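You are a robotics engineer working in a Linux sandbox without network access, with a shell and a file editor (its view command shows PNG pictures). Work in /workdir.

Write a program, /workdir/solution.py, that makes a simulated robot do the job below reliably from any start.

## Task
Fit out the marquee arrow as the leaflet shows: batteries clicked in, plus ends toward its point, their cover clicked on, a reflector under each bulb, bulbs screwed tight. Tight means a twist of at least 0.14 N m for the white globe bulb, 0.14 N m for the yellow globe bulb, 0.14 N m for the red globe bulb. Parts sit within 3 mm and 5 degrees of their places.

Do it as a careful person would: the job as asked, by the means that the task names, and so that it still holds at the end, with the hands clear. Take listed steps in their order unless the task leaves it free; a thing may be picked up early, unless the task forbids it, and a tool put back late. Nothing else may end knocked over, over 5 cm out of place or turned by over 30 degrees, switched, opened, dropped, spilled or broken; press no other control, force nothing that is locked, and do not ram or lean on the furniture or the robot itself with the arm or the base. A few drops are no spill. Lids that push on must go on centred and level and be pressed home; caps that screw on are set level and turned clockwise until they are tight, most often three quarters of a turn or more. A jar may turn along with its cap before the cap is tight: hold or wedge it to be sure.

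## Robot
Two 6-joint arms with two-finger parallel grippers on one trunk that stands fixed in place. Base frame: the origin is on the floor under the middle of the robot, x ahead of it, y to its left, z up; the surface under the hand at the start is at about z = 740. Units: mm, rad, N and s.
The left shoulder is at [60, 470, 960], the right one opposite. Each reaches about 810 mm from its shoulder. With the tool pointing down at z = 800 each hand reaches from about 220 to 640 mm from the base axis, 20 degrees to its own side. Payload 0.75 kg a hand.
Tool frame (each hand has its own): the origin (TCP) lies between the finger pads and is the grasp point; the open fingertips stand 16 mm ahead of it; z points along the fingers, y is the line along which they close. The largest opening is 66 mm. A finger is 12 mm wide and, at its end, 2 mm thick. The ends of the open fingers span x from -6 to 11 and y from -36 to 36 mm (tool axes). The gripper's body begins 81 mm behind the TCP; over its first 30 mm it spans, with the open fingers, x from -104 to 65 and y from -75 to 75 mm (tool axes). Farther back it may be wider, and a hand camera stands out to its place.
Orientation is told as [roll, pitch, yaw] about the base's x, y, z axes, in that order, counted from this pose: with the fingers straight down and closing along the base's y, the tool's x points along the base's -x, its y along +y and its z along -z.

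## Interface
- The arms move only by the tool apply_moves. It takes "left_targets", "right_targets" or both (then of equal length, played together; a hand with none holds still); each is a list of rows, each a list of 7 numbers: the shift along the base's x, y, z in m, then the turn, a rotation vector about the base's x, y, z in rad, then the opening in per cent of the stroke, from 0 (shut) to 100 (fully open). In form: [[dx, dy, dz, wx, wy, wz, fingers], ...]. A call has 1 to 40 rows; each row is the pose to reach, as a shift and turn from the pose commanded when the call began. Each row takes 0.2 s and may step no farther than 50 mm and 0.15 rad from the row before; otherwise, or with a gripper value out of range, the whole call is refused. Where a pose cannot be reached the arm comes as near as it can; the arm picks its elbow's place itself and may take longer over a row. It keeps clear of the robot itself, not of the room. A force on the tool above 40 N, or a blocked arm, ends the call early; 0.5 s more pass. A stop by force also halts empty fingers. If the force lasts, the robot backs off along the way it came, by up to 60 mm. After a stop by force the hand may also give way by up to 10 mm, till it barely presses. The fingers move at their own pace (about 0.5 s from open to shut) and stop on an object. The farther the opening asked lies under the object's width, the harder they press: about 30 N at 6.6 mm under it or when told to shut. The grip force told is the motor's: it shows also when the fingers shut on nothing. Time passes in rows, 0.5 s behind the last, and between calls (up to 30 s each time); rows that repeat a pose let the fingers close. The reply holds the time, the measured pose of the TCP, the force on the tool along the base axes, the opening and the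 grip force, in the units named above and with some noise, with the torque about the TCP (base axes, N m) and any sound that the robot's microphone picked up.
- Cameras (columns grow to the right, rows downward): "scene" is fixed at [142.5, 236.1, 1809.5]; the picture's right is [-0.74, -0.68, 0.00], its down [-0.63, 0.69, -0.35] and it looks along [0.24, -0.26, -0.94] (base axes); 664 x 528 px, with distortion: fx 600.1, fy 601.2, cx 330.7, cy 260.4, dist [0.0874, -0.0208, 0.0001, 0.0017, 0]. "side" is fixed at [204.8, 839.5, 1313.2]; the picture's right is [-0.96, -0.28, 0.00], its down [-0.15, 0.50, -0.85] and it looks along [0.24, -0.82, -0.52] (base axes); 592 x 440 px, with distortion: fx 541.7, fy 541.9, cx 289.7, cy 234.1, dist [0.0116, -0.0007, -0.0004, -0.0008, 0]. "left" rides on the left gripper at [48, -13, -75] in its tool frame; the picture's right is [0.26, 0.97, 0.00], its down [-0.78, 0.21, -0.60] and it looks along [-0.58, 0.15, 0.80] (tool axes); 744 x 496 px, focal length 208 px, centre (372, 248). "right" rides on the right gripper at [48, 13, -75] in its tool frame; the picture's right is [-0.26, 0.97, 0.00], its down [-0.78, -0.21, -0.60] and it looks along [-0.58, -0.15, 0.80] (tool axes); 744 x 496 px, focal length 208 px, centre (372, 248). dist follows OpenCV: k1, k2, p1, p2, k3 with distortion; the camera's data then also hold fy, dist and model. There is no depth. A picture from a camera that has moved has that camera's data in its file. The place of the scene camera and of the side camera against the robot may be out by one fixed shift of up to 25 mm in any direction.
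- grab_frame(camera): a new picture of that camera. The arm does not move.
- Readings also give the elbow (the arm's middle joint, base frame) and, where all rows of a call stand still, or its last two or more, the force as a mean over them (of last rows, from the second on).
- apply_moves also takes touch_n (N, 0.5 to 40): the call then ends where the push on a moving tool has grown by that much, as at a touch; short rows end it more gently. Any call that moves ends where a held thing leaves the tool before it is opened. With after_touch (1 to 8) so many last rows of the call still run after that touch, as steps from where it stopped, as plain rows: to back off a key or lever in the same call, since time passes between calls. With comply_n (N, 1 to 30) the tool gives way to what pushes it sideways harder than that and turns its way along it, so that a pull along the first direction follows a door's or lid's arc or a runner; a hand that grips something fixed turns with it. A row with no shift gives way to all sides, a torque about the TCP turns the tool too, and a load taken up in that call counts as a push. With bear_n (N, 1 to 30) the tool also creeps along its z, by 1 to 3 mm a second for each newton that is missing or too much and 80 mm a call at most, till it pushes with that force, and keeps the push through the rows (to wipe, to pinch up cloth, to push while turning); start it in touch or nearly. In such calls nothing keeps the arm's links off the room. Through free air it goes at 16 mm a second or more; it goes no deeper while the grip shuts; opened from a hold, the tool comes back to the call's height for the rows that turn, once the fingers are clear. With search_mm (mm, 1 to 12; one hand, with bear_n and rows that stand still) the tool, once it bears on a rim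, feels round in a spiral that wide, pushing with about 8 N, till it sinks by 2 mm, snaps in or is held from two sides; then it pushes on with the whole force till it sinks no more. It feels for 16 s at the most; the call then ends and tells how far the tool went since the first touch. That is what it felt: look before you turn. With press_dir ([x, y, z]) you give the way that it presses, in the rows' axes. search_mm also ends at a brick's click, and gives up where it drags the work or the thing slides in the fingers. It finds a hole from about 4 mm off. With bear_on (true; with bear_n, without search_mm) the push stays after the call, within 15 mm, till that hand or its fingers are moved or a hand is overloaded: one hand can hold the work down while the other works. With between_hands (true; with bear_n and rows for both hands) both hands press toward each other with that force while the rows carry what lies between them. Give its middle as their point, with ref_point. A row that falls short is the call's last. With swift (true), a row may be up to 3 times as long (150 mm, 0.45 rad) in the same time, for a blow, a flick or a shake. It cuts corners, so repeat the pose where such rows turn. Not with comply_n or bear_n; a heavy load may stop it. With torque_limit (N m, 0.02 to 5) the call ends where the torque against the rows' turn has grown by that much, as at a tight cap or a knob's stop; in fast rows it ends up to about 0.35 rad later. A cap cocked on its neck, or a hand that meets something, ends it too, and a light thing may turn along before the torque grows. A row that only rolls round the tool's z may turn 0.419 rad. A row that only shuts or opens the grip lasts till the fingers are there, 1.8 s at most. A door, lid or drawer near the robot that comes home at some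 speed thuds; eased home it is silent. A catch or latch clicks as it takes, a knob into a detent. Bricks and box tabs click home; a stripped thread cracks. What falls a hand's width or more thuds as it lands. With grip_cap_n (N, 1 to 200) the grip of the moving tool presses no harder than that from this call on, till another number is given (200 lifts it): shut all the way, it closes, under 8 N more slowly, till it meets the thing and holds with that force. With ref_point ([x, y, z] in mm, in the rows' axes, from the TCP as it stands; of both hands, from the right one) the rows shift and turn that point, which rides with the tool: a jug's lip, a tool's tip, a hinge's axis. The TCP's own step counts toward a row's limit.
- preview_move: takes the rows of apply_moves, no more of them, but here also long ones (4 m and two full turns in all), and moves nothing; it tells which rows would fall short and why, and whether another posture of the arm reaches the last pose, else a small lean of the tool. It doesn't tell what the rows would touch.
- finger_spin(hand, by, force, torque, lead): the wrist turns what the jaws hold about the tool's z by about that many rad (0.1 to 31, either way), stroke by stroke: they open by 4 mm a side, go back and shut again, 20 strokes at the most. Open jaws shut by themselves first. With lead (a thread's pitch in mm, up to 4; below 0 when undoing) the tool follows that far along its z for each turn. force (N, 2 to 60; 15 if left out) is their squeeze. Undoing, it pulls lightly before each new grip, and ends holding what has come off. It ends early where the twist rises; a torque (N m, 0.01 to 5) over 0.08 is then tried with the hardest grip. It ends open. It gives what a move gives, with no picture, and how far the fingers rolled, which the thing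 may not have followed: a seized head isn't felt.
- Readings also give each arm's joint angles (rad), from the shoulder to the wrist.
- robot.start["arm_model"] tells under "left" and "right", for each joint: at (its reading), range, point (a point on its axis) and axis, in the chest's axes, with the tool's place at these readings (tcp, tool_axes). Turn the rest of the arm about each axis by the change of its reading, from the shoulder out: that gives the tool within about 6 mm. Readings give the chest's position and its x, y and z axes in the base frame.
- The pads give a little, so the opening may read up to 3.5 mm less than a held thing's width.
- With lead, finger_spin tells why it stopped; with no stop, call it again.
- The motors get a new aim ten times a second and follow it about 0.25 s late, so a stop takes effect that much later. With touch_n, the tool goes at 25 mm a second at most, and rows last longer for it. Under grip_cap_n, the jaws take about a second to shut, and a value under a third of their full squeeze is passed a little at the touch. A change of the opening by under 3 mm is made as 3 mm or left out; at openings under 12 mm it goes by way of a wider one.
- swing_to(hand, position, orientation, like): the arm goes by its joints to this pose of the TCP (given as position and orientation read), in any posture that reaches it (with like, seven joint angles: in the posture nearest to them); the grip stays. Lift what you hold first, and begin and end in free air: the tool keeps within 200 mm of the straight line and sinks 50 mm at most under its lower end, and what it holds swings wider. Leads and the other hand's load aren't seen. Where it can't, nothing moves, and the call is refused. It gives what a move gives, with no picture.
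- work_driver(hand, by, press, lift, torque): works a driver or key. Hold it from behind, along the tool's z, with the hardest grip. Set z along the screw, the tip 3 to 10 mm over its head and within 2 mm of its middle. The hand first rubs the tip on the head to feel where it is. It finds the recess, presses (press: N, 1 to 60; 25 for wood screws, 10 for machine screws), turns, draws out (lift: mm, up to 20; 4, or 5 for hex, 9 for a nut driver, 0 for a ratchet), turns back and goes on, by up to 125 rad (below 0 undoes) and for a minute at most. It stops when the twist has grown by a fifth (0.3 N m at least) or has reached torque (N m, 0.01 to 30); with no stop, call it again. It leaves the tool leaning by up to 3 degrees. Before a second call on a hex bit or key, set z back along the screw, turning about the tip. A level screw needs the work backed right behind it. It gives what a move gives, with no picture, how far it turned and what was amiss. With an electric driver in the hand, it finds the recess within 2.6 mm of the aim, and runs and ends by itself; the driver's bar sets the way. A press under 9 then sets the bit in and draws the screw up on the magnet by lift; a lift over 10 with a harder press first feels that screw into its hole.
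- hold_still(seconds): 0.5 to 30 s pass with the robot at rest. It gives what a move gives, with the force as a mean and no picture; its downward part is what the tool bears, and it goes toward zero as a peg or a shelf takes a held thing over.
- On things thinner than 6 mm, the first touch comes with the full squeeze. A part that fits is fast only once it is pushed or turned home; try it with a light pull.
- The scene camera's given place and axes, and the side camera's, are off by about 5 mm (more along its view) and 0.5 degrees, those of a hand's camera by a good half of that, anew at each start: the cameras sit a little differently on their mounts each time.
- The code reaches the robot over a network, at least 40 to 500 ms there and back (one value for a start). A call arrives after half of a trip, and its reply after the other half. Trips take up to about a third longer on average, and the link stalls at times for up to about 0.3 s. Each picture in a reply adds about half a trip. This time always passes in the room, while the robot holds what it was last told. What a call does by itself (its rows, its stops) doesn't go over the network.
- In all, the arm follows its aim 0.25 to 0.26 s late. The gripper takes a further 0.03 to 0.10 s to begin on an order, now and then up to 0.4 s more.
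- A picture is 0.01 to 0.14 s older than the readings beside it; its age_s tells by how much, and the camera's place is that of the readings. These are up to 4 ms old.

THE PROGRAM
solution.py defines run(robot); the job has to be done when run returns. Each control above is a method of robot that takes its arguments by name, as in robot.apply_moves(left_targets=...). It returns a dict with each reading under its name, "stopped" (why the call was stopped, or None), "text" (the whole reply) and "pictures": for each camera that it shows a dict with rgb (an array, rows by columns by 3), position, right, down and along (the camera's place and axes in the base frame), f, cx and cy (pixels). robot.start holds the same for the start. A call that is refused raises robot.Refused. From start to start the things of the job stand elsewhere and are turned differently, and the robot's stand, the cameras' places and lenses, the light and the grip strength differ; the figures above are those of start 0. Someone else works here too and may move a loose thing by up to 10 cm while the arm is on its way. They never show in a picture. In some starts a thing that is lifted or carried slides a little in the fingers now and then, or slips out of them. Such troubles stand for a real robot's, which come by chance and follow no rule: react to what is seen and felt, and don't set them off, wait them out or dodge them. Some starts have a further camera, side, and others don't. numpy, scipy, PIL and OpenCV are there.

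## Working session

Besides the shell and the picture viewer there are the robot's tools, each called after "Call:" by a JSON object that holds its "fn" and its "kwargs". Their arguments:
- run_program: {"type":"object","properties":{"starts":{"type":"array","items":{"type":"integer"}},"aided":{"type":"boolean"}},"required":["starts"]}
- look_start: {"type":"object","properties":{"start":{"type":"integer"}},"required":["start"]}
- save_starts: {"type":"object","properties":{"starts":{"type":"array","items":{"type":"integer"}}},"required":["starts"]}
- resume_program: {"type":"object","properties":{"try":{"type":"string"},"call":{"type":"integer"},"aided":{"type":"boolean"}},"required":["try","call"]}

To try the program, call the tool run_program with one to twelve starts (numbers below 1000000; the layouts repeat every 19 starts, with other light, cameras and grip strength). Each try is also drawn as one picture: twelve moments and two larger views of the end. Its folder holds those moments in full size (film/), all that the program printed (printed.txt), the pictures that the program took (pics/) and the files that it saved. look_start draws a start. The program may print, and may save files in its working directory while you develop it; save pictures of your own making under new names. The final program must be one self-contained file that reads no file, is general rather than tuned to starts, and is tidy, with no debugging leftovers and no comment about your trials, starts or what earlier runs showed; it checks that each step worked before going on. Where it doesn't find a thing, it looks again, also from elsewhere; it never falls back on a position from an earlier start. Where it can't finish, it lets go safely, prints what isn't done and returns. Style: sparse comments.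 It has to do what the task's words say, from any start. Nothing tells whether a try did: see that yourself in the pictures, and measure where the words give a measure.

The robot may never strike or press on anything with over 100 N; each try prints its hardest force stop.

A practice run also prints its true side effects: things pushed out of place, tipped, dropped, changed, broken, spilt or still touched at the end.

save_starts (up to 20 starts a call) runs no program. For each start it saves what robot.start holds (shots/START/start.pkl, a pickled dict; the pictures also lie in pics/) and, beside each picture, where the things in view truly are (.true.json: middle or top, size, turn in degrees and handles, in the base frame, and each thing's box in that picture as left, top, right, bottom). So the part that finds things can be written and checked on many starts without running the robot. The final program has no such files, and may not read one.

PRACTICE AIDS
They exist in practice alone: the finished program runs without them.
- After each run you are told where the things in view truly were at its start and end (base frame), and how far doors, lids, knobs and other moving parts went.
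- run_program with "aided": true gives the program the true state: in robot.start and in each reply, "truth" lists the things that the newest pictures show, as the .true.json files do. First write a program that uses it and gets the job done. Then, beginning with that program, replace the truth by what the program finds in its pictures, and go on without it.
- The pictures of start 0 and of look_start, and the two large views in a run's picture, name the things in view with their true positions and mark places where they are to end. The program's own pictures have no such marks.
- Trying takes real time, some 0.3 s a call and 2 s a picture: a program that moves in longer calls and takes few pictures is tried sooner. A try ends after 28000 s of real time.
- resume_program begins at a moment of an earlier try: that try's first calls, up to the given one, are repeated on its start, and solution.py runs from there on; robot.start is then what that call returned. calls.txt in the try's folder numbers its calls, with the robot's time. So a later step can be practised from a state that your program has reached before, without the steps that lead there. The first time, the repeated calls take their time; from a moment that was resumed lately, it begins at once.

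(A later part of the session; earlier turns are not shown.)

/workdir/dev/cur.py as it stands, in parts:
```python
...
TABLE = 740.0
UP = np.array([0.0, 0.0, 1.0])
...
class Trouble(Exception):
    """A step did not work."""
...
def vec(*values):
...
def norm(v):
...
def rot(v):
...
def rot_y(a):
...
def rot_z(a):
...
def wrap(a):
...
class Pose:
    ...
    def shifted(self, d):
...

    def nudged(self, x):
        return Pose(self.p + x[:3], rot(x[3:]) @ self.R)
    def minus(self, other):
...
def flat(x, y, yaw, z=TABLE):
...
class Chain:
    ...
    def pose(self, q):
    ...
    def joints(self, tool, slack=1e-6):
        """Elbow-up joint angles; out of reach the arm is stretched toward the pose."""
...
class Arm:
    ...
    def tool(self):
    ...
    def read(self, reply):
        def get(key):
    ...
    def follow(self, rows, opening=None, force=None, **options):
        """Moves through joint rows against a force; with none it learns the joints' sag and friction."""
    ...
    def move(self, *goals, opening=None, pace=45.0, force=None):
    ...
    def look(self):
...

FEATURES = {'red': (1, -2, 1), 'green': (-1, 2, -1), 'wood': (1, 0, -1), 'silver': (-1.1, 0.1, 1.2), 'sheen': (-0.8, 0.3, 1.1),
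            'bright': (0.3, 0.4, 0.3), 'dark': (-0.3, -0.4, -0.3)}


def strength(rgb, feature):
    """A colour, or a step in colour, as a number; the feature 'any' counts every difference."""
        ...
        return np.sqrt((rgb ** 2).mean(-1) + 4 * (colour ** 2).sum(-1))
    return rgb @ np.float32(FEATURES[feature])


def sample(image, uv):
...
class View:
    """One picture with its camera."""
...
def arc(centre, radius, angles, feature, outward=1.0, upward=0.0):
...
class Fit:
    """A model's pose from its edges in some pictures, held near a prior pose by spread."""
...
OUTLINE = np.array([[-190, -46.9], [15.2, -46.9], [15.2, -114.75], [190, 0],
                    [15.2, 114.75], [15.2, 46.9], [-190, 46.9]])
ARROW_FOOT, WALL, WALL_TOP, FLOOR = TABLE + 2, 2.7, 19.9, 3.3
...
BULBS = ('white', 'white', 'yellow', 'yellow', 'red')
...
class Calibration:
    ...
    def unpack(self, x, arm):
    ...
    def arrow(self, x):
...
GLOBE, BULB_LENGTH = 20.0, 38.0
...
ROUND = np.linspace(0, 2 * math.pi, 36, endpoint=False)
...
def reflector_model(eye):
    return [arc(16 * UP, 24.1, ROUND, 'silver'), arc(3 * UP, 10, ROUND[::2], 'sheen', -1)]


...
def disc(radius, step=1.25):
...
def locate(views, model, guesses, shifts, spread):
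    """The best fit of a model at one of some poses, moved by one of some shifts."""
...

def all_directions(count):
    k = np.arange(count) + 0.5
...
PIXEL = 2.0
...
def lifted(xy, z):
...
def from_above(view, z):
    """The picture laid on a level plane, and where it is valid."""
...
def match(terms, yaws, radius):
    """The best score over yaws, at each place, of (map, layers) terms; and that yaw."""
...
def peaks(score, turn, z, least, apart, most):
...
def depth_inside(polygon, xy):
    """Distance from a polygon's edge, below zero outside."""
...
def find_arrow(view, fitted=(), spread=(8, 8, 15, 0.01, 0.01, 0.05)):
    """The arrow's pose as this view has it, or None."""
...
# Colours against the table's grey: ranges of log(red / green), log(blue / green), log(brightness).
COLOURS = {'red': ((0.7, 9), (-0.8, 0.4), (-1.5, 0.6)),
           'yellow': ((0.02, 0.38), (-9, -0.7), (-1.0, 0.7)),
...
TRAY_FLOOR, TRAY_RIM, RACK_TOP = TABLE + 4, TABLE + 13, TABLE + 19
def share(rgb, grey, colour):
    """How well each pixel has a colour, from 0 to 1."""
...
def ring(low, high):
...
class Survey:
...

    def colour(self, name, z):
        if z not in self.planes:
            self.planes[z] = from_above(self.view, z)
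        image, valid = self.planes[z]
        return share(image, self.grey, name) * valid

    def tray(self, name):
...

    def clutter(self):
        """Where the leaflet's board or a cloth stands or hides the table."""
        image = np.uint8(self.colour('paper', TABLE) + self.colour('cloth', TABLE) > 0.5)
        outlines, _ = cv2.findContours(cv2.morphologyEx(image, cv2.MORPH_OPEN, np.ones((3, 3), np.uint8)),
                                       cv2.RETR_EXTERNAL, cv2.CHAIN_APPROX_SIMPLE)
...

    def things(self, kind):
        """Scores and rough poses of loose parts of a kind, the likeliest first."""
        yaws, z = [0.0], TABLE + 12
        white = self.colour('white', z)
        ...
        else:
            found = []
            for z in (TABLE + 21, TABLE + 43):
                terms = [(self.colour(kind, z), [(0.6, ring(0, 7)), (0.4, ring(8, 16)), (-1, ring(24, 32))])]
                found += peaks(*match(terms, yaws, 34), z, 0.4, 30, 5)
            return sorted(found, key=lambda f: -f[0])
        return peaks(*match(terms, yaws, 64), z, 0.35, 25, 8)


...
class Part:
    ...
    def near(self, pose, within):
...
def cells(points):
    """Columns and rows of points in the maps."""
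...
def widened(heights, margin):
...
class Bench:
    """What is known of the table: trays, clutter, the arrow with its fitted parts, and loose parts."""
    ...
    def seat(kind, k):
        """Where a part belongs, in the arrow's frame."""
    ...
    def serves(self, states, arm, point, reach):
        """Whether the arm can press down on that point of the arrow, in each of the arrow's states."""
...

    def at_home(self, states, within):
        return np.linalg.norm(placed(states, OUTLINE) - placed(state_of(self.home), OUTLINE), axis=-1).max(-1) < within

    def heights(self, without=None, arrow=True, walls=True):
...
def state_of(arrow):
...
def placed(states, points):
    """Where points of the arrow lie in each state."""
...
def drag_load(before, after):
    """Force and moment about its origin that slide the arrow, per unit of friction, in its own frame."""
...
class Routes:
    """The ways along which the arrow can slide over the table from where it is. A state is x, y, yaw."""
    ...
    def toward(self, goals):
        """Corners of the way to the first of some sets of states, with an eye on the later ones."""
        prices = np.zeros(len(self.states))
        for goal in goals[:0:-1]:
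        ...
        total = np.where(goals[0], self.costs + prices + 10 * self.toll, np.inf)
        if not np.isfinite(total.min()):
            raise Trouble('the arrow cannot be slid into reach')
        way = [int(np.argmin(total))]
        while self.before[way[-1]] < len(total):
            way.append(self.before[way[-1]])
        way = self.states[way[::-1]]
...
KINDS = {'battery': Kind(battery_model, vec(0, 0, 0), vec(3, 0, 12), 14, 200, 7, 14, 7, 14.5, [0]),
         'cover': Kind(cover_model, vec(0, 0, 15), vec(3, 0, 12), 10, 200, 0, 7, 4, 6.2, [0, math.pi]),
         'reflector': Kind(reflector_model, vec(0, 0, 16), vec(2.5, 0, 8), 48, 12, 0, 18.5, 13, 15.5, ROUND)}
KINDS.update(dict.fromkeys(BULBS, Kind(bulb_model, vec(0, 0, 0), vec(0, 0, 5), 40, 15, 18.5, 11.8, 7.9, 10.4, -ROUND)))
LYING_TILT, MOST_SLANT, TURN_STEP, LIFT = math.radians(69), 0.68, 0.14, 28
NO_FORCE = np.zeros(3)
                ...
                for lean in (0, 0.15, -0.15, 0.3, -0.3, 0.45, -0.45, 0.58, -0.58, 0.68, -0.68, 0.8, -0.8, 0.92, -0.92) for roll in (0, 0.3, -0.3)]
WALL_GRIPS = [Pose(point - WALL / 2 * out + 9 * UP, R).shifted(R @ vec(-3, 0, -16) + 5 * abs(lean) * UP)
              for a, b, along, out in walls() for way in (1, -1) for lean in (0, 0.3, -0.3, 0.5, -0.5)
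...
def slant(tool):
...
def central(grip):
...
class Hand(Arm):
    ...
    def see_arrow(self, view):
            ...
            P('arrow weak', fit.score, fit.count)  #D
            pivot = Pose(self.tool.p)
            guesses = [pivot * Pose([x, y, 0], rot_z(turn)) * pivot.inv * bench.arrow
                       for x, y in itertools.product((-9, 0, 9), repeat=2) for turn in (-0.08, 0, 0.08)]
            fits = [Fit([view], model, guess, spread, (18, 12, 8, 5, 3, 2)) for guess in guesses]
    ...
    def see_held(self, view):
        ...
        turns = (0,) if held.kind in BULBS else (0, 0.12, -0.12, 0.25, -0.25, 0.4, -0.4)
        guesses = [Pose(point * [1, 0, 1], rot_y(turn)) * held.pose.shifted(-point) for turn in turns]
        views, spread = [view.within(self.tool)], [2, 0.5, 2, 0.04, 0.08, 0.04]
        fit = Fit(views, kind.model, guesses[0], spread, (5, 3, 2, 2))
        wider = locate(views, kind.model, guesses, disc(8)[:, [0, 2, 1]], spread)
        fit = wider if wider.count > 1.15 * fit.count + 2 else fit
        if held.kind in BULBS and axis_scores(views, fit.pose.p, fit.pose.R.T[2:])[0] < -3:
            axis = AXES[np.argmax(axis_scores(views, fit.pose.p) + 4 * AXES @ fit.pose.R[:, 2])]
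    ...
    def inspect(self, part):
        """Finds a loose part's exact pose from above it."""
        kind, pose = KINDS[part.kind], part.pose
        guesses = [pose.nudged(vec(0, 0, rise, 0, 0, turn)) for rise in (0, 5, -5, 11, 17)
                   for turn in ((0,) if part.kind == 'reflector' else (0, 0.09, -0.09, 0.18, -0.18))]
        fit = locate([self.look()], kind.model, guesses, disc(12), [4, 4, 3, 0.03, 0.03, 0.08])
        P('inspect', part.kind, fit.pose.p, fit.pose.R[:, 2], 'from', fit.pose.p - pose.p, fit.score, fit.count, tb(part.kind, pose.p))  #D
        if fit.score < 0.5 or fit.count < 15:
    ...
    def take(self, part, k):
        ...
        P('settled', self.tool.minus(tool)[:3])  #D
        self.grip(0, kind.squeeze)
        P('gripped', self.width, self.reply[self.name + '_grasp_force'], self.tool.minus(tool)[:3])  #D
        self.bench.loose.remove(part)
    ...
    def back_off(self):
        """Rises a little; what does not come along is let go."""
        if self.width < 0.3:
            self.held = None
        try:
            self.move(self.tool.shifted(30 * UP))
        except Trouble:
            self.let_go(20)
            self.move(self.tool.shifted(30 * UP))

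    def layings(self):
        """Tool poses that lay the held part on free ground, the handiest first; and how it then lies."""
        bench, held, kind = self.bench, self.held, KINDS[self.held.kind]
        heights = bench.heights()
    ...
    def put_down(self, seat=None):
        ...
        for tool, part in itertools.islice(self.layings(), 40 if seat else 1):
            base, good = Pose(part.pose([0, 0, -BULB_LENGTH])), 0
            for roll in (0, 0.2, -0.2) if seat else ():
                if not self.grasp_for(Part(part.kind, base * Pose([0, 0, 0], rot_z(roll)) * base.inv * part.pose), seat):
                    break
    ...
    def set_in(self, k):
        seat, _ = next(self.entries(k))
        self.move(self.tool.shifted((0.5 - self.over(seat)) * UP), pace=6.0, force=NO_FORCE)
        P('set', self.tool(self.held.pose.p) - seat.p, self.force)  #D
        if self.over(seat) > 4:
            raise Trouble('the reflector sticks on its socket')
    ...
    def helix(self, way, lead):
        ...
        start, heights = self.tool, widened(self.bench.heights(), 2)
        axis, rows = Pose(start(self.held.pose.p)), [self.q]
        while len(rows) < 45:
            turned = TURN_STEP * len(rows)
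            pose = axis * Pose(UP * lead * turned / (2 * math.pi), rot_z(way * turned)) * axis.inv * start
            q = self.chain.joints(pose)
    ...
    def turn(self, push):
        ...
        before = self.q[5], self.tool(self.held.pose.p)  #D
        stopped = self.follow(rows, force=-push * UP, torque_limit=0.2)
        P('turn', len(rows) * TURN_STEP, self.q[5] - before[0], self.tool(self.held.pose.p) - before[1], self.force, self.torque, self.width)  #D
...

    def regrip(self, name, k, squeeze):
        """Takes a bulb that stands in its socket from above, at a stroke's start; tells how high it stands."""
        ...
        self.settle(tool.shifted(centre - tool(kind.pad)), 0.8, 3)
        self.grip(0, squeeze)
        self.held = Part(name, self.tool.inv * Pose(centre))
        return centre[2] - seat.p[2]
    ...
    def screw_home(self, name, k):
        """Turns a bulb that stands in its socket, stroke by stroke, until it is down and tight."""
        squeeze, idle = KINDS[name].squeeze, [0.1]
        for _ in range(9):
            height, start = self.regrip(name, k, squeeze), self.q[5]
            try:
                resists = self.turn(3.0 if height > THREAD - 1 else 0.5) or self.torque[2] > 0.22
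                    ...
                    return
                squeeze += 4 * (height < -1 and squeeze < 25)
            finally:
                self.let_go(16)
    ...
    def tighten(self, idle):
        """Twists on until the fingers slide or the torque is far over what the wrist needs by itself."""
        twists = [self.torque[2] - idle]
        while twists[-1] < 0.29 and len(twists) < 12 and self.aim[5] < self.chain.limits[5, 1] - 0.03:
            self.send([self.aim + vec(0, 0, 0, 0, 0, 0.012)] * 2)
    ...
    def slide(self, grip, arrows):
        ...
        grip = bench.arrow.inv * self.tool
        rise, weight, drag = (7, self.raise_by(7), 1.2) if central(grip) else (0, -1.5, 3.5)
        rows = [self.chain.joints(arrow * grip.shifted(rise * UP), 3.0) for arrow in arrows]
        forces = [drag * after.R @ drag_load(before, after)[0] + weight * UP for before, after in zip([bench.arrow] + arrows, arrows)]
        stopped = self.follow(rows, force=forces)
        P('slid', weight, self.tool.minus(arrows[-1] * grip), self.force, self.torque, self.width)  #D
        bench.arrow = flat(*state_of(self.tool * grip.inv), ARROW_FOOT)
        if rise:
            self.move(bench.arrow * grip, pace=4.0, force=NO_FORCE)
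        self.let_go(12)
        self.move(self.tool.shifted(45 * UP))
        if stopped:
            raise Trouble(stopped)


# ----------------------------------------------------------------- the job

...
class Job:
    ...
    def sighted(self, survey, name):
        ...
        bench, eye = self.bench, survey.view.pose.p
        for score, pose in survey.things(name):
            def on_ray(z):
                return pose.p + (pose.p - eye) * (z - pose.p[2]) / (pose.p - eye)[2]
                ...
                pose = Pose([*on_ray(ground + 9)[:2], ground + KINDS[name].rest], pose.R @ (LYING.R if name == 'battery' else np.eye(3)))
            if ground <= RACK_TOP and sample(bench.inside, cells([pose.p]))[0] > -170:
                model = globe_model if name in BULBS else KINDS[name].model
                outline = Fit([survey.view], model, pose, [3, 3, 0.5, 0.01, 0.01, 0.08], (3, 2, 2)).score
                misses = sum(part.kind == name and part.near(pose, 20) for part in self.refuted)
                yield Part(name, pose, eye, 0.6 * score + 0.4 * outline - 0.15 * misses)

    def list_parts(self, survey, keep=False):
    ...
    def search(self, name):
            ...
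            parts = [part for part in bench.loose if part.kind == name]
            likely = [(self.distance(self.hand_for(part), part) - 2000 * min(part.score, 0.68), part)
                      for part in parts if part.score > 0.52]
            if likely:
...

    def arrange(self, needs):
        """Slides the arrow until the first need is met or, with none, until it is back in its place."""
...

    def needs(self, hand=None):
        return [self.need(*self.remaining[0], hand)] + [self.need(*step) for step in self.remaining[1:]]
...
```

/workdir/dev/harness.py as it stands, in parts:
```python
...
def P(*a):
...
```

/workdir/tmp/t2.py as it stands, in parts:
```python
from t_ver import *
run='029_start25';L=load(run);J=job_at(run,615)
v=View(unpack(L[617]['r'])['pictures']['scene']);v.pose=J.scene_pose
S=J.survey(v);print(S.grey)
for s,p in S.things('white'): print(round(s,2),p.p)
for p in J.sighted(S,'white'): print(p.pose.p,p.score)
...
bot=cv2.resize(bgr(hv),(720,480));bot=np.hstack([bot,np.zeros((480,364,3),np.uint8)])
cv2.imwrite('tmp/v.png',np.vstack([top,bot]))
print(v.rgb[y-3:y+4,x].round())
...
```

```bash
cd /workdir; cat sub.py; cat > tmp/e1.py <<'E'
from sub import *
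sub(B,"""FEATURES = {'red': (1, -2, 1), 'green': (-1, 2, -1), 'wood': (1, 0, -1), 'silver': (-1.1, 0.1, 1.2), 'sheen': (-0.8, 0.3, 1.1),
            'bright': (0.3, 0.4, 0.3), 'dark': (-0.3, -0.4, -0.3)}
""","""FEATURES = {'red': (1, -2, 1), 'green': (-1, 2, -1), 'wood': (1, 0, -1), 'silver': (-1.1, 0.1, 1.2), 'sheen': (-0.8, 0.3, 1.1),
            'bright': (0.3, 0.4, 0.3), 'dark': (-0.3, -0.4, -0.3)}
""")
sub(B,"""    return rgb @ np.float32(FEATURES[feature])
""","""    if feature == 'metal':
        return np.maximum(strength(rgb, 'silver'), 0.3 * strength(rgb, 'dark'))
    return rgb @ np.float32(FEATURES[feature])
""")
sub(D,"""    return [arc(16 * UP, 24.1, ROUND, 'silver'), arc(3 * UP, 10, ROUND[::2], 'sheen', -1)]
""","""    hole = arc(3 * UP, 10, ROUND[::2], 'sheen', -1)
    at_rim = hole[0] + (eye - hole[0]) * 13 / max(eye[2] - 3, 1)
    seen = np.linalg.norm(at_rim[:, :2], axis=1) < 21.5
    return [arc(16 * UP, 24.1, ROUND, 'metal'), (*(column[seen] for column in hole[:3]), hole[3])]
""")
sub(E,'''    def things(self, kind):
        """Scores and rough poses of loose parts of a kind, the likeliest first."""
''','''    def things(self, kind, region):
        """Scores and rough poses of loose parts of a kind within a region of the map, the likeliest first."""
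        def found(terms, z, radius, least, apart):
            score, turn = match(terms, yaws, radius)
            return peaks(score * region, turn, z, least, apart, 8)

''')
sub(E,"""            found = []
            for z in (TABLE + 21, TABLE + 43):
                terms = [(self.colour(kind, z), [(0.6, ring(0, 7)), (0.4, ring(8, 16)), (-1, ring(24, 32))])]
                found += peaks(*match(terms, yaws, 34), z, 0.4, 30, 5)
            return sorted(found, key=lambda f: -f[0])
        return peaks(*match(terms, yaws, 64), z, 0.35, 25, 8)
""","""            layers = [(0.6, ring(0, 7)), (0.4, ring(8, 16)), (-1, ring(24, 32))]
            return [peak for z in (TABLE + 21, TABLE + 43) for peak in found([(self.colour(kind, z), layers)], z, 34, 0.33, 30)]
        return found(terms, z, 64, 0.3, 25)
""")
sub(E,"of a kind within a region of the map, the likeliest first.","of a kind within a region of the map.")
sub(H,"""        for score, pose in survey.things(name):
""","""        for score, pose in survey.things(name, (bench.inside > -170) & (bench.ground <= RACK_TOP)):
""")
sub(H,"""            if ground <= RACK_TOP and sample(bench.inside, cells([pose.p]))[0] > -170:
                model = globe_model if name in BULBS else KINDS[name].model
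                outline = Fit([survey.view], model, pose, [3, 3, 0.5, 0.01, 0.01, 0.08], (3, 2, 2)).score
                misses = sum(part.kind == name and part.near(pose, 20) for part in self.refuted)
                yield Part(name, pose, eye, 0.6 * score + 0.4 * outline - 0.15 * misses)
""","""            model = globe_model if name in BULBS else KINDS[name].model
            outline = Fit([survey.view], model, pose, [3, 3, 0.5, 0.01, 0.01, 0.08], (3, 2, 2)).score
            misses = sum(part.kind == name and part.near(pose, 20) for part in self.refuted)
            yield Part(name, pose, eye, 0.6 * score + 0.4 * outline - 0.15 * misses)
""")
sub(H,"if part.score > 0.52]","if part.score > 0.58]")
E
python3 - <<'E'
import sys;sys.path.insert(0,'/workdir');exec(open('/workdir/tmp/e1.py').read())
E
python3 build.py -; sed -i "s/for s,p in S.things('white')/for s,p in S.things('white',J.bench.inside>-170)/" tmp/t2.py; ./py tmp/t2.py
```

```text
def sub(f,a,b,n=1):
    s=open(f).read(); assert s.count(a)>=1,(f,a); open(f,'w').write(s.replace(a,b) if n==0 else s.replace(a,b,n))
A,B,C,D,E,F,G,H=['src/'+x for x in('a_core.py','b_see.py','c_cal.py','d_parts.py','e_survey.py','f_bench.py','g_hand.py','h_job.py')]
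[152.   144.54 135.57]
0.92 [374. -30. 761.]
0.59 [682. 296. 761.]
0.59 [698.  -8. 761.]
0.57 [698. -60. 761.]
0.54 [712. -88. 761.]
0.53 [ 634. -230.  761.]
0.53 [678. 228. 761.]
0.52 [766. -82. 761.]
0.91 [370. -36. 783.]
0.61 [670. 282. 783.]
0.61 [686. -14. 783.]
0.57 [688. -68. 783.]
0.54 [666. 218. 783.]
0.54 [684.  18. 783.]
0.53 [754. -84. 783.]
0.53 [704. -94. 783.]
[374.53 -29.41 758.5 ] 0.8839617689450582
[693.33 -55.48 758.5 ] 0.427396547794342
[ 635.18 -229.92  758.5 ] 0.3864252845446268
[697.34 -93.58 758.5 ] 0.37990262375937567
[689.32 -17.38 758.5 ] 0.253128969669342
[667.26 291.39 758.5 ] 0.29742827084329393
[320.39 -37.43 758.5 ] 0.3145382026831309
[671.27 237.25 758.5 ] 0.33051047325134275
[375.21 -30.28 758.5 ] 0.8783509095509847
[699.17  -7.73 758.5 ] 0.5423388348685371
[680.72 293.68 758.5 ] 0.43209562169180976
[701.22 -63.09 758.5 ] 0.4432544827461242
[678.67 230.12 758.5 ] 0.4269496917724609
[697.12  25.08 758.5 ] 0.44414391650093926
[ 635.61 -229.17  758.5 ] 0.3895263181792365
[697.12 -93.84 758.5 ] 0.3670275489489237
[532 313]
[[103.  96.  87.]
 [101.  92.  81.]
 [ 93.  83.  72.]
 [108.  99.  87.]
 [157. 148. 137.]
 [149. 141. 130.]
 [127. 118. 107.]]
[196.92 191.36 186.56]
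[357.6    8.76 758.5 ] 0.7171172049310472
[704.07 337.1  758.5 ] 0.39498627450731066
[685.94  18.83 758.5 ] 0.4354029439113758
[ 639.61 -228.93  758.5 ] 0.24578266739845275
[758.46 407.6  758.5 ] 0.321709441476398
[397.89 -95.99 758.5 ] 0.2966526203685337
[355.99   6.9  758.5 ] 0.7094514873292711
[687.1  301.46 758.5 ] 0.485110874970754
[689.25  21.95 758.5 ] 0.4512290477752685
[680.65 269.2  758.5 ] 0.33945962587992345
[ 637.65 -231.76  758.5 ] 0.2350966215133667
[758.05 406.81 758.5 ] 0.3342747390270233
[689.25 148.8  758.5 ] 0.32821631497806975
[702.15  52.05 758.5 ] 0.3251993035116504
```

```bash
cd /workdir; cat tmp/t_list.py | head -30; cat > tmp/t_sight.py <<'E'
from t_ver import *
import pickle,os
def allcases():
    for i in range(19):
        B,v,_=tbench(i);J=Job(FR(i));J.bench=B
        yield 's%d'%i,J,v,truth(i)
    for s in (5,8,11,12,16,18,25,29,33):
        run='029_start%d'%s;L=load(run);ns=pics(L,'scene')
        for n in ns[1:20:5]+([617] if s==25 else [405] if s==8 else []):
            J=job_at(run,n);v=View(unpack(L[n]['r'])['pictures']['scene']);v.pose=J.scene_pose
            T=L[n]['r']['truth'];T=T['things'] if isinstance(T,dict) else T
            a=[t for t in T if 'red marquee' in t['name']][0];J.bench.arrow=flat(*a['centre'][:2],np.radians(a['yaw']),ARROW_FOOT)
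            yield '%d:%d'%(s,n),J,v,T
res={k:([],[]) for k in NM}
for tag,J,v,T in allcases():
    S=J.survey(v);J.refuted=[]
    outline=J.bench.arrow(lifted(OUTLINE,0))
    for name in ('white','reflector','red','yellow'):
        found=list(J.sighted(S,name))
        mine=[t for t in T if NM[name] in t['name']]
        d=lambda t,p:norm((np.array(t['centre'])-p.pose.p)[:2])
        for t in mine:
            if depth_inside(outline,np.array(t['centre']))<0:
                res[name][0].append((round(max([p.score for p in found if d(t,p)<22]+[0]),2),tag))
        res[name][1].append((round(max([p.score for p in found if all(d(t,p)>30 for t in mine) and depth_inside(outline,p.pose.p)<-15]+[0]),2),tag))
for k,(a,b) in res.items():
    if a: print(k,len(a),'true',sorted(a)[:9],'\n   false',sorted(b)[::-1][:9])
E
time ./py tmp/t_sight.py
```

```text
from shots import *
import sys
NM={'white':'white g','yellow':'yellow g','red':'red g','battery':'green b','reflector':'silver','cover':'cover'}
def tjob(i):
    B,v,_=tbench(i);J=Job(FR(i));J.bench=B
    for h in J.hands: h.bench=B
    J.list_parts(J.survey(v));return J
def truejob(i):
    J=tjob(i);B=J.bench;B.loose=[]
    for t in truth(i):
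        for k,n in NM.items():
            if n in t['name']:
                c=np.array(t['centre']);y=np.radians(t['yaw']);g=B.ground_at(c)
                if k in BULBS:
                    tl=np.radians(t['tilt']);ax=rot_z(y)@rot_y(tl)@UP
                    pose=Pose(c+9*ax,rot_z(y)@rot_y(tl))
                elif k=='battery': pose=flat(*c[:2],y,TRAY_FLOOR+7)*LYING
                else: pose=flat(*c[:2],y,TRAY_FLOOR)
                B.loose.append(Part(k,pose,pose.p+UP))
    return J
if __name__=='__main__':
  for i in range(19):
    t=time.time();J=tjob(i);out=[]
    for p in J.bench.loose:
        T=[t for t in truth(i) if NM[p.kind] in t['name']]
        e=min([norm((np.array(t['centre'])-p.pose.p)[:2]) for t in T],default=999)
        out.append('%s%s%.0f/%.1f'%('!!' if e>14 else '',p.kind[:3],e,p.score))
    print(i,len(out),' '.join(out),'%.1fs'%(time.time()-t))
white 71 true [(0, 's16'), (0, 's3'), (0.39, '25:617'), (0.39, '25:617'), (0.4, '25:32'), (0.47, 's2'), (0.53, 's1'), (0.82, 's3'), (0.83, 's4')] 
   false [(0.57, 's9'), (0.56, 's8'), (0.56, 's6'), (0.56, 's3'), (0.56, '8:464'), (0.56, '8:405'), (0.55, 's17'), (0.54, 's15'), (0.54, '8:32')]
yellow 68 true [(0, 's16'), (0, 's4'), (0.48, 's0'), (0.56, 's2'), (0.58, 's14'), (0.64, 's2'), (0.69, 's3'), (0.71, 's14'), (0.73, 's15')] 
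   false [(0, 's9'), (0, 's8'), (0, 's7'), (0, 's6'), (0, 's5'), (0, 's4'), (0, 's3'), (0, 's2'), (0, 's18')]
red 34 true [(0.38, 's15'), (0.68, 's2'), (0.73, 's3'), (0.74, '8:464'), (0.74, 's13'), (0.74, 's14'), (0.74, 's9'), (0.75, '33:32'), (0.76, '16:32')] 
   false [(0.39, 's15'), (0, 's9'), (0, 's8'), (0, 's7'), (0, 's6'), (0, 's5'), (0, 's4'), (0, 's3'), (0, 's2')]
reflector 151 true [(0, 's3'), (0, 's3'), (0, 's5'), (0, 's5'), (0.46, 's5'), (0.47, 's9'), (0.48, 's14'), (0.52, '8:405'), (0.52, '8:406')] 
   false [(0.34, 's6'), (0.34, 's0'), (0.33, 's8'), (0.33, 's1'), (0.32, 's14'), (0.28, 's5'), (0.27, '29:804'), (0.26, 's2'), (0.24, 's3')]
real	0m25.486s
user	0m24.461s
sys	0m1.062s
```

```bash
cd /workdir; cat > tmp/e2.py <<'E'
from sub import *
sub(E,"""COLOURS = {'red':""","""COLOURS = {'table': ((-0.05, 0.05), (-0.06, 0.06), (-0.45, 0.15)),
           'red':""")
sub(E,'''    def colour(self, name, z):
        if z not in self.planes:
            self.planes[z] = from_above(self.view, z)
        image, valid = self.planes[z]
        return share(image, self.grey, name) * valid
''','''    def plane(self, z):
        if z not in self.planes:
            self.planes[z] = from_above(self.view, z)
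        return self.planes[z]

    def colour(self, name, z):
        image, valid = self.plane(z)
        return share(image, self.grey * (self.light if name == 'white' else 1), name) * valid

    @cached_property
    def light(self):
        """How bright the table is at each place, against its grey."""
        bare, brightness = self.colour('table', TABLE), self.plane(TABLE)[0].mean(-1) / self.grey.mean()
        lit, weight = (cv2.GaussianBlur(np.float32(image), (0, 0), 50 / PIXEL) + 0.03 for image in (bare * brightness, bare))
        return (lit / weight)[..., None]
''')
sub(E,'''    def clutter(self):
        """Where the leaflet's board or a cloth stands or hides the table."""
        image = np.uint8(self.colour('paper', TABLE) + self.colour('cloth', TABLE) > 0.5)
''','''    def clutter(self, z=TABLE):
        """Where the leaflet's board or a cloth stands or hides a level plane."""
        image = np.uint8(self.colour('paper', z) + self.colour('cloth', z) > 0.5)
''')
sub(E,"return peaks(score * region, turn,","return peaks(score * region * (widened(self.clutter(z), 6) == 0), turn,")
E
python3 - <<'E'
import sys;sys.path.insert(0,'/workdir');exec(open('/workdir/tmp/e2.py').read())
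E
python3 build.py -; time ./py tmp/t_sight.py
```

```text
white 71 true [(0, 's16'), (0, 's3'), (0.46, '25:32'), (0.46, '25:617'), (0.46, '25:617'), (0.54, 's2'), (0.55, 's1'), (0.81, 's3'), (0.83, 's4')] 
   false [(0.57, 's6'), (0.56, '8:464'), (0.56, '8:405'), (0.55, 's5'), (0.54, 's17'), (0.53, 's9'), (0.53, 's14'), (0.53, '8:406'), (0.53, '8:319')]
yellow 68 true [(0, 's16'), (0, 's4'), (0.48, 's0'), (0.56, 's2'), (0.58, 's14'), (0.64, 's2'), (0.69, 's3'), (0.71, 's14'), (0.73, 's15')] 
   false [(0, 's9'), (0, 's8'), (0, 's7'), (0, 's6'), (0, 's5'), (0, 's4'), (0, 's3'), (0, 's2'), (0, 's18')]
red 34 true [(0.38, 's15'), (0.68, 's2'), (0.73, 's3'), (0.74, '8:464'), (0.74, 's13'), (0.74, 's14'), (0.74, 's9'), (0.75, '33:32'), (0.76, '16:32')] 
   false [(0, 's9'), (0, 's8'), (0, 's7'), (0, 's6'), (0, 's5'), (0, 's4'), (0, 's3'), (0, 's2'), (0, 's18')]
reflector 151 true [(0, 's3'), (0, 's3'), (0, 's5'), (0, 's5'), (0.47, 's5'), (0.47, 's9'), (0.52, '8:405'), (0.52, '8:406'), (0.52, '8:464')] 
   false [(0.37, 's6'), (0.35, 's14'), (0.34, 's3'), (0.34, 's1'), (0.34, 's0'), (0.34, '8:464'), (0.34, '8:32'), (0.33, '8:406'), (0.33, '12:32')]
real	0m32.248s
user	0m31.480s
sys	0m0.920s
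```

```bash
cd /workdir; cat > tmp/t3.py <<'E'
from t_ver import *
ims=[]
for run,n in (('029_start25',617),('029_start8',405)):
    L=load(run);J=job_at(run,n)
    v=View(unpack(L[n]['r'])['pictures']['scene']);v.pose=J.scene_pose
    S=J.survey(v);z=761.
    im=S.plane(z)[0][...,::-1].clip(0,255).astype(np.uint8).copy()
    w=(S.colour('white',z)*255).astype(np.uint8);w=np.dstack([w,w,np.maximum(w,S.clutter(z)*120)])
    for p in J.sighted(S,'white'):
        c=cells(p.pose.p).astype(int);cv2.circle(w,tuple(c),10,(0,255,0),1);cv2.putText(w,'%.2f'%p.score,tuple(c+8),0,0.4,(0,255,255),1)
    ims.append(np.hstack([im,w]))
cv2.imwrite('tmp/v.png',np.vstack(ims))
E
./py tmp/t3.py
```

```text
(no output)
```

View /workdir/tmp/v.png

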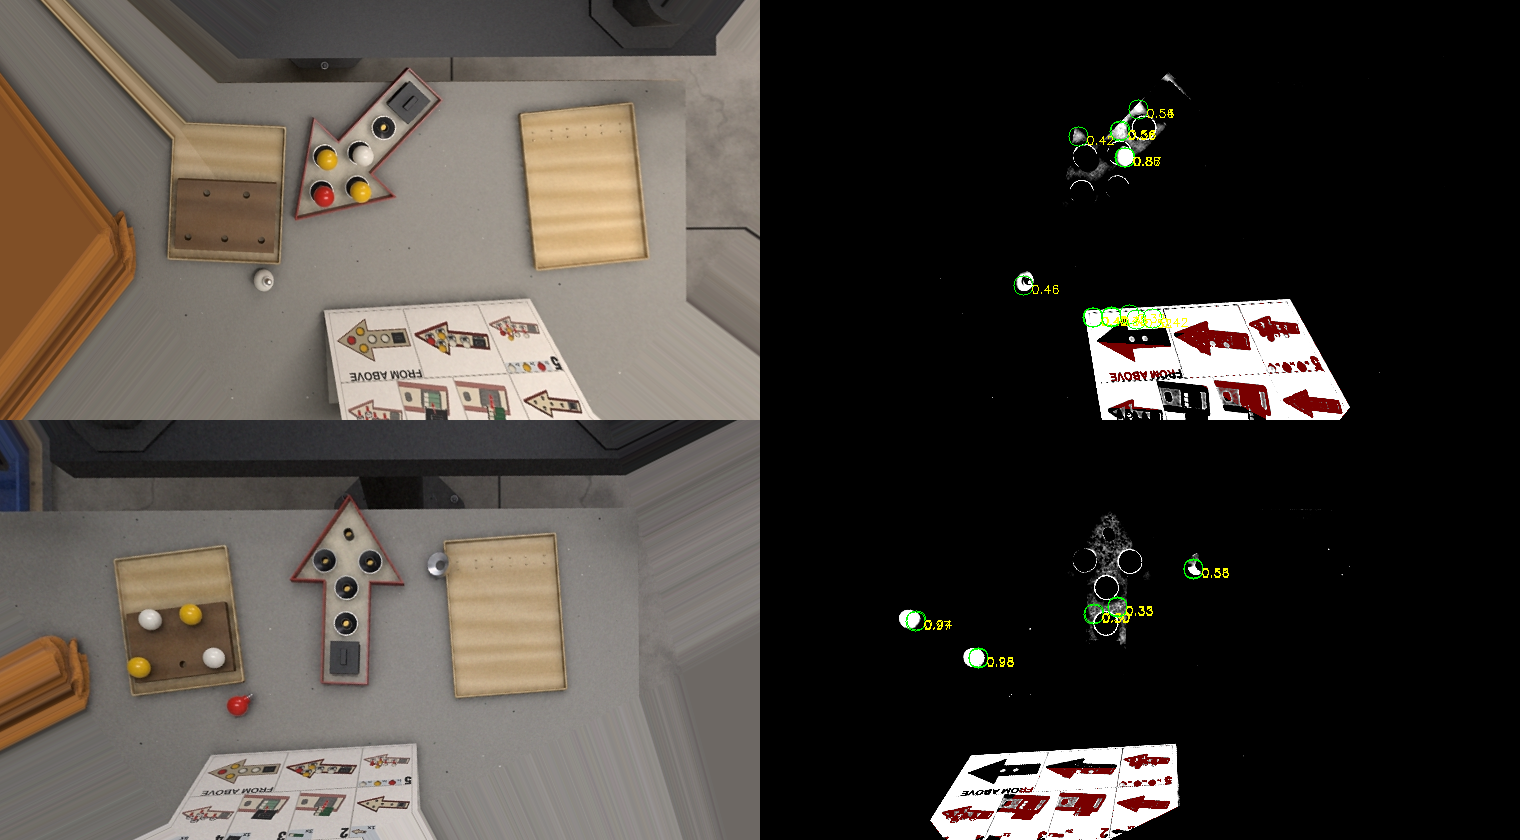

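```bash
cd /workdir; cat > tmp/e3.py <<'E'
from sub import *
sub(H,"""            outline = Fit([survey.view], model, pose, [3, 3, 0.5, 0.01, 0.01, 0.08], (3, 2, 2)).score
""","""            fit = locate([survey.view], model, [pose], disc(10, 2), [3, 3, 0.5, 0.01, 0.01, 0.08])
""")
sub(H,"0.6 * score + 0.4 * outline - 0.15 * misses","0.5 * score + 0.5 * fit.score - 0.15 * misses")
sub(E,"if name == 'white' else 1)","if name in ('white', 'paper') else 1)")
E
python3 - <<'E'
import sys;sys.path.insert(0,'/workdir');exec(open('/workdir/tmp/e3.py').read())
E
sed -i 's/ and depth_inside(outline,p.pose.p)<-15//; s/if all(d(t,p)>30 for t in mine)/if all(d(t,p)>30 for t in T if "marquee" not in t["name"] and "tray" not in t["name"] and "rack" not in t["name"] and (NM[name] in t["name"] or "silver" in t["name"]))/' tmp/t_sight.py
python3 build.py -; time ./py tmp/t_sight.py; sed -i "s/if name in ('white', 'paper') else 1)/if name in ('paper',) else 1)/" dev/cur.py;  ./py tmp/t_sight.py
```

```text
white 71 true [(0, 's16'), (0, 's3'), (0.63, 's2'), (0.66, 's1'), (0.67, 's3'), (0.8, '25:617'), (0.8, '25:617'), (0.81, '25:32'), (0.81, 's4')] 
   false [(0.61, '11:381'), (0.59, 's10'), (0.58, 's15'), (0.57, '18:710'), (0.54, '12:32'), (0.53, '25:617'), (0.53, '25:617'), (0.52, 's13'), (0.5, 's7')]
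yellow 68 true [(0, 's16'), (0, 's4'), (0.49, 's0'), (0.61, 's14'), (0.65, 's2'), (0.65, 's3'), (0.74, 's14'), (0.75, '16:32'), (0.76, 's16')] 
   false [(0, 's9'), (0, 's8'), (0, 's7'), (0, 's6'), (0, 's5'), (0, 's4'), (0, 's3'), (0, 's2'), (0, 's18')]
red 34 true [(0.43, 's15'), (0.71, 's0'), (0.71, 's3'), (0.72, '33:32'), (0.73, '12:32'), (0.73, '16:32'), (0.73, 's5'), (0.74, '8:406'), (0.74, 's12')] 
   false [(0.35, 's3'), (0.32, 's0'), (0, 's9'), (0, 's8'), (0, 's7'), (0, 's6'), (0, 's5'), (0, 's4'), (0, 's2')]
reflector 151 true [(0, 's3'), (0, 's3'), (0, 's5'), (0, 's5'), (0.49, 's5'), (0.5, 's9'), (0.51, '8:464'), (0.53, '8:405'), (0.57, '8:406')] 
   false [(0.4, 's2'), (0.39, 's14'), (0.39, 's0'), (0.38, 's10'), (0.37, 's6'), (0.37, 's3'), (0.36, '8:406'), (0.35, 's1'), (0.35, '8:464')]
white 71 true [(0, 's16'), (0, 's3'), (0.57, 's2'), (0.65, 's1'), (0.65, 's3'), (0.72, '25:617'), (0.72, '25:617'), (0.75, '25:32'), (0.81, 's4')] 
   false [(0.58, 's15'), (0.58, '11:381'), (0.56, '11:32'), (0.54, 's12'), (0.54, '12:32'), (0.52, 's7'), (0.52, 's13'), (0.52, '18:710'), (0.5, '33:834')]
yellow 68 true [(0, 's16'), (0, 's4'), (0.49, 's0'), (0.61, 's14'), (0.65, 's2'), (0.65, 's3'), (0.74, 's14'), (0.75, '16:32'), (0.76, 's16')] 
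   false [(0, 's9'), (0, 's8'), (0, 's7'), (0, 's6'), (0, 's5'), (0, 's4'), (0, 's3'), (0, 's2'), (0, 's18')]
red 34 true [(0.43, 's15'), (0.71, 's0'), (0.71, 's3'), (0.72, '33:32'), (0.73, '12:32'), (0.73, '16:32'), (0.73, 's5'), (0.74, '8:406'), (0.74, 's12')] 
   false [(0.35, 's3'), (0.32, 's0'), (0, 's9'), (0, 's8'), (0, 's7'), (0, 's6'), (0, 's5'), (0, 's4'), (0, 's2')]
reflector 151 true [(0, 's3'), (0, 's3'), (0, 's5'), (0, 's5'), (0.48, 's5'), (0.5, 's9'), (0.51, '8:464'), (0.53, '8:405'), (0.57, '8:406')] 
   false [(0.4, 's0'), (0.38, 's14'), (0.36, 's2'), (0.34, 's8'), (0.34, 's1'), (0.33, 's13'), (0.33, 's10'), (0.3, 's6'), (0.3, '18:32')]
real	0m43.451s
user	0m42.638s
sys	0m0.828s
```

```bash
cd /workdir; cat > tmp/e4.py <<'E'
from sub import *
sub(H,"yield Part(name, pose, eye, 0.5 * score","yield Part(name, fit.pose if fit.score > 0.6 else pose, eye, 0.5 * score")
sub(H,"if part.score > 0.58]","if part.score > 0.62]")
sub(H,"min(part.score, 0.68)","min(part.score, 0.72)")
sub(A,"""    def nudged(self, x):""","""    def turned(self, R, about):
        return Pose(about + R @ (self.p - about), R @ self.R)

    def nudged(self, x):""")
sub(G,"""            pivot = Pose(self.tool.p)
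            guesses = [pivot * Pose([x, y, 0], rot_z(turn)) * pivot.inv * bench.arrow
""","""            guesses = [bench.arrow.turned(rot_z(turn), self.tool.p).shifted([x, y, 0])
""")
sub(G,"guesses = [Pose(point * [1, 0, 1], rot_y(turn)) * held.pose.shifted(-point) for turn in turns]",
      "guesses = [held.pose.turned(rot_y(turn), point).shifted([0, -point[1], 0]) for turn in turns]")
sub(G,"fit = wider if wider.count > 1.15 * fit.count + 2 else fit\n        if held","fit = clearer(fit, wider)\n        if held")
sub(G,"""        wider = locate(views, kind.model, guesses, disc(8)[:, [0, 2, 1]], spread)
        fit = clearer(fit, wider)
""","""        fit = clearer(fit, locate(views, kind.model, guesses, disc(8)[:, [0, 2, 1]], spread))
""")
sub(D,'''def all_directions(count):''','''def clearer(fit, other):
    """The first fit, unless the other is clearly better."""
    return other if other.count > 1.15 * fit.count + 2 else fit


def all_directions(count):''')
sub(G,"""        kind, pose = KINDS[part.kind], part.pose
        guesses =""","""        kind, pose, views = KINDS[part.kind], part.pose, [self.look()]
        guesses =""")
sub(G,"""        fit = locate([self.look()], kind.model, guesses, disc(12), [4, 4, 3, 0.03, 0.03, 0.08])
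""","""        fit = locate(views, kind.model, guesses, disc(12), [4, 4, 3, 0.03, 0.03, 0.08])
        if fit.score < 0.8:
            guesses = [pose.turned(tilt, pose(kind.point)).shifted(rise * UP) for tilt in TILTS for rise in (0, 7, 14, 21)]
            fit = clearer(fit, locate(views, kind.model, guesses, disc(12), [4, 4, 4, 0.1, 0.1, 0.2]))
""")
sub(G,"""WALL_GRIPS =""","""TILTS = [rot(tilt * rot_z(way)[:, 0]) for tilt, count in ((0.16, 6), (0.38, 12), (0.6, 18)) for way in ROUND[::36 // count]]
WALL_GRIPS =""")
sub(G,'''        if self.width < 0.3:
            self.held = None
        try:
            self.move(self.tool.shifted(30 * UP))
        except Trouble:
            self.let_go(20)
            self.move(self.tool.shifted(30 * UP))
''','''        try:
            self.move(self.tool.shifted(30 * UP))
        except Trouble:
            self.let_go(20)
            self.move(self.tool.shifted(30 * UP))
        if self.width < 4:
            self.held = None
''')
sub(G,"""            base, good = Pose(part.pose([0, 0, -BULB_LENGTH])), 0
""","""            base, good = part.pose([0, 0, -BULB_LENGTH]), 0
""")
sub(G,"base * Pose([0, 0, 0], rot_z(roll)) * base.inv * part.pose","part.pose.turned(rot_z(roll), base)")
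sub(G,"""        self.move(self.tool.shifted((0.5 - self.over(seat)) * UP), pace=6.0, force=NO_FORCE)
        P('set', self.tool(self.held.pose.p) - seat.p, self.force)  #D
""","""        for push in (0, 2, 4):
            if push == 0 or self.over(seat) > 2.5:
                self.move(self.tool.shifted((0.5 - self.over(seat)) * UP), pace=6.0, force=-push * UP)
                P('set', self.tool(self.held.pose.p) - seat.p, self.force)  #D
""")
sub(G,"if push == 0 or self.over(seat) > 2.5:","if self.over(seat) > 2.5:")
sub(G,"axis, rows = Pose(start(self.held.pose.p)), [self.q]","axis, rows = start(self.held.pose.p), [self.q]")
sub(G,"pose = axis * Pose(UP * lead * turned / (2 * math.pi), rot_z(way * turned)) * axis.inv * start",
      "pose = start.turned(rot_z(way * turned), axis).shifted(UP * lead * turned / (2 * math.pi))")
sub(G,"torque_limit=0.2)","torque_limit=0.15)")
sub(G,"def regrip(self, name, k, squeeze):","def regrip(self, name, k):")
sub(G,"        self.grip(0, squeeze)\n        self.held = Part(name","        self.grip(0, kind.squeeze)\n        self.held = Part(name")
sub(G,"""        squeeze, idle = KINDS[name].squeeze, [0.1]
        for _ in range(9):
            height, start = self.regrip(name, k, squeeze), self.q[5]
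""","""        idle = [0.1]
        for _ in range(12):
            height, start = self.regrip(name, k), self.q[5]
""")
sub(G,"""                squeeze += 4 * (height < -1 and squeeze < 25)
""","")
sub(G,'''        twists = [self.torque[2] - idle]
''','''        self.grip(0, FIRM_SQUEEZE)
        twists = [self.torque[2] - idle]
''')
sub(G,"LYING_TILT, MOST_SLANT, TURN_STEP, LIFT = math.radians(69), 0.68, 0.14, 28","LYING_TILT, MOST_SLANT, TURN_STEP, LIFT, FIRM_SQUEEZE = math.radians(69), 0.68, 0.14, 28, 21")
sub(G,'''        rise, weight, drag = (7, self.raise_by(7), 1.2) if central(grip) else (0, -1.5, 3.5)
        rows = [self.chain.joints(arrow * grip.shifted(rise * UP), 3.0) for arrow in arrows]
        forces = [drag * after.R @ drag_load(before, after)[0] + weight * UP for before, after in zip([bench.arrow] + arrows, arrows)]
        stopped = self.follow(rows, force=forces)
        P('slid', weight, self.tool.minus(arrows[-1] * grip), self.force, self.torque, self.width)  #D
        bench.arrow = flat(*state_of(self.tool * grip.inv), ARROW_FOOT)
        if rise:
            self.move(bench.arrow * grip, pace=4.0, force=NO_FORCE)
        self.let_go(12)
        self.move(self.tool.shifted(45 * UP))
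        if stopped:
            raise Trouble(stopped)
''','''        try:
            rise, weight, drag = (7, self.raise_by(7), 1.2) if central(grip) else (0, -1.5, 3.5)
            rows = [self.chain.joints(arrow * grip.shifted(rise * UP), 3.0) for arrow in arrows]
            ways = [after.R @ drag_load(before, after)[0] for before, after in zip([bench.arrow] + arrows, arrows)]
            stopped = self.follow(rows, force=drag * np.array(ways) + weight * UP)
            P('slid', weight, self.tool.minus(arrows[-1] * grip), self.force, self.torque, self.width)  #D
            bench.arrow = flat(*state_of(self.tool * grip.inv), ARROW_FOOT)
            if stopped:
                raise Trouble(stopped)
            if rise:
                self.move(bench.arrow * grip, pace=4.0, force=NO_FORCE)
        finally:
            self.let_go(12)
        self.move(self.tool.shifted(45 * UP))
''')
sub(F,'''    def at_home(self, states, within):
        return np.linalg.norm(placed(states, OUTLINE) - placed(state_of(self.home), OUTLINE), axis=-1).max(-1) < within
''','''    def at_home(self, states, shift, turn):
        change = states - state_of(self.home)
        return (np.linalg.norm(change[..., :2], axis=-1) < shift) & (np.abs(wrap(change[..., 2])) < turn)
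''')
sub(F,'''        """Corners of the way to the first of some sets of states, with an eye on the later ones."""
''','''        """Ways to the first of some sets of states, with an eye on the later ones; the best way first."""
''')
sub(F,'''        if not np.isfinite(total.min()):
            raise Trouble('the arrow cannot be slid into reach')
        way = [int(np.argmin(total))]
        while self.before[way[-1]] < len(total):
''','''        while np.isfinite(total.min()):
            end = int(np.argmin(total))
            total[np.linalg.norm((self.states - self.states[end]) * self.LEVER, axis=1) < 25] = np.inf
            corners = self.corners(end)
            P('route', np.array(corners).round(2).tolist())  #D
            legs = [np.linspace(a, b, int(norm((b - a) * self.LEVER) / 9) + 2)[1:] for a, b in zip(corners, corners[1:])]
            yield [self.bench.arrow] + [flat(*state, ARROW_FOOT) for leg in legs for state in leg]

    def corners(self, end):
        way = [end]
        while self.before[way[-1]] < len(self.states):
''')
s=open(H).read();a=s.index("    def arrange(self, needs):");b=s.index("    def needs(self")
open(H,'w').write(s[:a]+'''    def next_slide(self, needs):
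        """The hand, its grip and the arrow's poses for a good part of a way to where the arrow is needed."""
        bench, routes, options = self.bench, Routes(self.bench), []
        goals = [bench.serves(routes.states, *need) for need in needs] + [bench.at_home(routes.states, 20, 0.17)]
        for arrows in itertools.islice(routes.toward(goals), 10):
            hand, (_, grip, served) = max(((hand, hand.pull(arrows)) for hand in self.hands), key=lambda option: option[1][0])
            P('pull', hand.name, grip and (grip.p, slant(grip)), len(served), len(arrows) - 1)  #D
            options += [(-len(served), (hand, grip, served))] * bool(served)
            if len(served) > 3 or 0 < len(served) == len(arrows) - 1:
                return hand, grip, served
        return best(options, 'the arrow cannot be slid into reach')

    def arrange(self, needs):
        """Slides the arrow until the first need is met or, with none, until it is back in its place."""
        bench = self.bench
        for _ in range(12):
            state = state_of(bench.arrow)
            if bench.serves(state, *needs[0][:2], needs[0][2] + 10) if needs else bench.at_home(state, 35, 0.35):
                return
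            hand, grip, arrows = self.next_slide(needs)
            self.park(but=hand)
            hand.slide(grip, arrows)
            hand.park()
            self.find_arrow(self.scene())
        raise Trouble('the arrow does not get where it is needed')

'''+s[b:])
E
python3 - <<'E'
import sys;sys.path.insert(0,'/workdir');exec(open('/workdir/tmp/e4.py').read())
E
python3 build.py -; cat > tmp/t4.py <<'E'
from t_ver import *
import time
cur.P=lambda *a:print(*a)
J=ck('029_start29',1100);B=J.bench
B.at_home=lambda s,a,b:Bench.at_home(B,s,20,0.08)
t=time.time();J.next_slide([]);print(time.time()-t)
run='029_start8';L=load(run);F=Fake(L)
for n in (402,422,520,442,461,324,361,380):
    J=job_at(run,n);h=J.hands[0]
    if L[n]['name']!='grab_frame': continue
    v=hand_view(F,h,n)
    p={402:(343,118,740),422:(343,118,740),520:(343,118,740),324:(342,182,744),361:(344.3,183.9,744),380:(562,198,744)}.get(n)
    if p is None: p=h.tool([2.5,0,8])-vec(0,0,56)
    t=time.time()
    try: h.inspect(Part('reflector',Pose(p)))
    except Trouble as e: print(e)
    print(time.time()-t)
E
./py tmp/t4.py; W=170 ./trc 029_start8 | grep -E "^\[3[12][0-9]\] (insp|near)"
```

```text
route [[575.54, 29.1, -1.34], [575.54, 29.1, -1.6]]
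pull right (array([  16.55, -102.34,   24.9 ]), 0.3000000000064664) 1 5
route [[575.54, 29.1, -1.34], [555.54, 39.1, -1.6], [555.54, 49.1, -1.6]]
pull right (array([181.15,   4.19,  24.1 ]), 0.5000000000036611) 8 8
0.7386126518249512
inspect reflector [345.71 121.32 749.21] [ 0.03 -0.41  0.91] from [2.71 3.32 9.21] 0.8703703703703703 47 
0.4864048957824707
inspect reflector [345.77 121.07 749.42] [ 0.03 -0.41  0.91] from [2.77 3.07 9.42] 0.8888888888888888 48 
0.47976255416870117
inspect reflector [345.74 121.25 749.28] [ 0.03 -0.41  0.91] from [2.74 3.25 9.28] 0.8703703703703703 47 
0.4757223129272461
inspect reflector [330.19 138.86 754.37] [0.58 0.06 0.81] from [ -9.45 -13.16   9.52] 0.16666666666666666 8 
the reflector is not where it was seen
0.4729030132293701
[321] inspect reflector [343.61 185.85 746.23] [0. -0.02 1.] from [-0.72 1.93 2.23] 0.704 38 TRUE [346, 187, 754] y78 t6
[324] near [0.2 -0.87 -1.24] 0.352 19
[329] inspect reflector [343.48 186.05 746.65] [0.01 -0.02 1.] from [-0.85 2.13 2.65] 0.741 40 TRUE [346, 187, 754] y78 t6Traceback (most recent call last):
  File "/workdir/tmp/t4.py", line 11, in <module>
    v=hand_view(F,h,n)
  File "/workdir/dev/off.py", line 12, in hand_view
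    return arm.look()
           ~~~~~~~~^^
  File "/workdir/dev/cur.py", line 368, in look
    picture = self.robot.grab_frame(camera=self.name)['pictures'][self.name]
              ~~~~~~~~~~~~~~~~~~~~~~~~~~~~~~~~~~~~~~~~~~~~~~~~~~~^^^^^^^^^^^
KeyError: 'left'
```

```bash
cd /workdir; sed -i 's/for n in (402,422,520,442,461,324,361,380)/for n in (321,329,361,380)/; s/324:(342,182,744)/321:(344,184,744),329:(344,184,744)/' tmp/t4.py; ./py tmp/t4.py | tail -8; cat dev/j.py; python3 build.py dev/j.py 029_start8 400 1
```

```text
inspect reflector [343.28 186.37 746.97] [ 0.03 -0.11  0.99] from [-0.72  2.37  2.97] 1.0 54 
0.4714012145996094
inspect reflector [343.75 185.88 745.97] [ 0.02 -0.05  1.  ] from [-0.25  1.88  1.97] 0.8518518518518519 46 
0.05025124549865723
inspect reflector [343.23 186.57 746.95] [ 0.03 -0.11  0.99] from [-1.07  2.67  2.95] 1.0 54 
0.4710705280303955
inspect reflector [561.43 199.37 744.37] [ 0.01 -0.01  1.  ] from [-0.57  1.37  0.37] 0.9629629629629629 52 
0.04753994941711426
def main(robot):
    job = restore() if RESUME else Job(robot)
    stop = int(RESUME[2]) if len(RESUME) > 2 else 14
    if not hasattr(job, 'steps'): job.steps = STEPS
    for h in job.hands: h.clicked = False
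    try:
        if stop < 14:
            if not job.bench: job.set_up()
            for _ in job.remaining[:stop]:
                checkpoint(job, job.remaining[0]); job.insist(job.fit)
            checkpoint(job, 'cut')
        else:
            job.work()
    except Trouble as t:
        P('GAVE UP', t, job.remaining)
    job.leave()
    P('time', job.hands[1].reply['time_s'], job.hands[0].reply['time_s'])
```

```bash
cd /workdir; python3 build.py dev/j.py 029_start8 400 3
```

```text
(no output)
```

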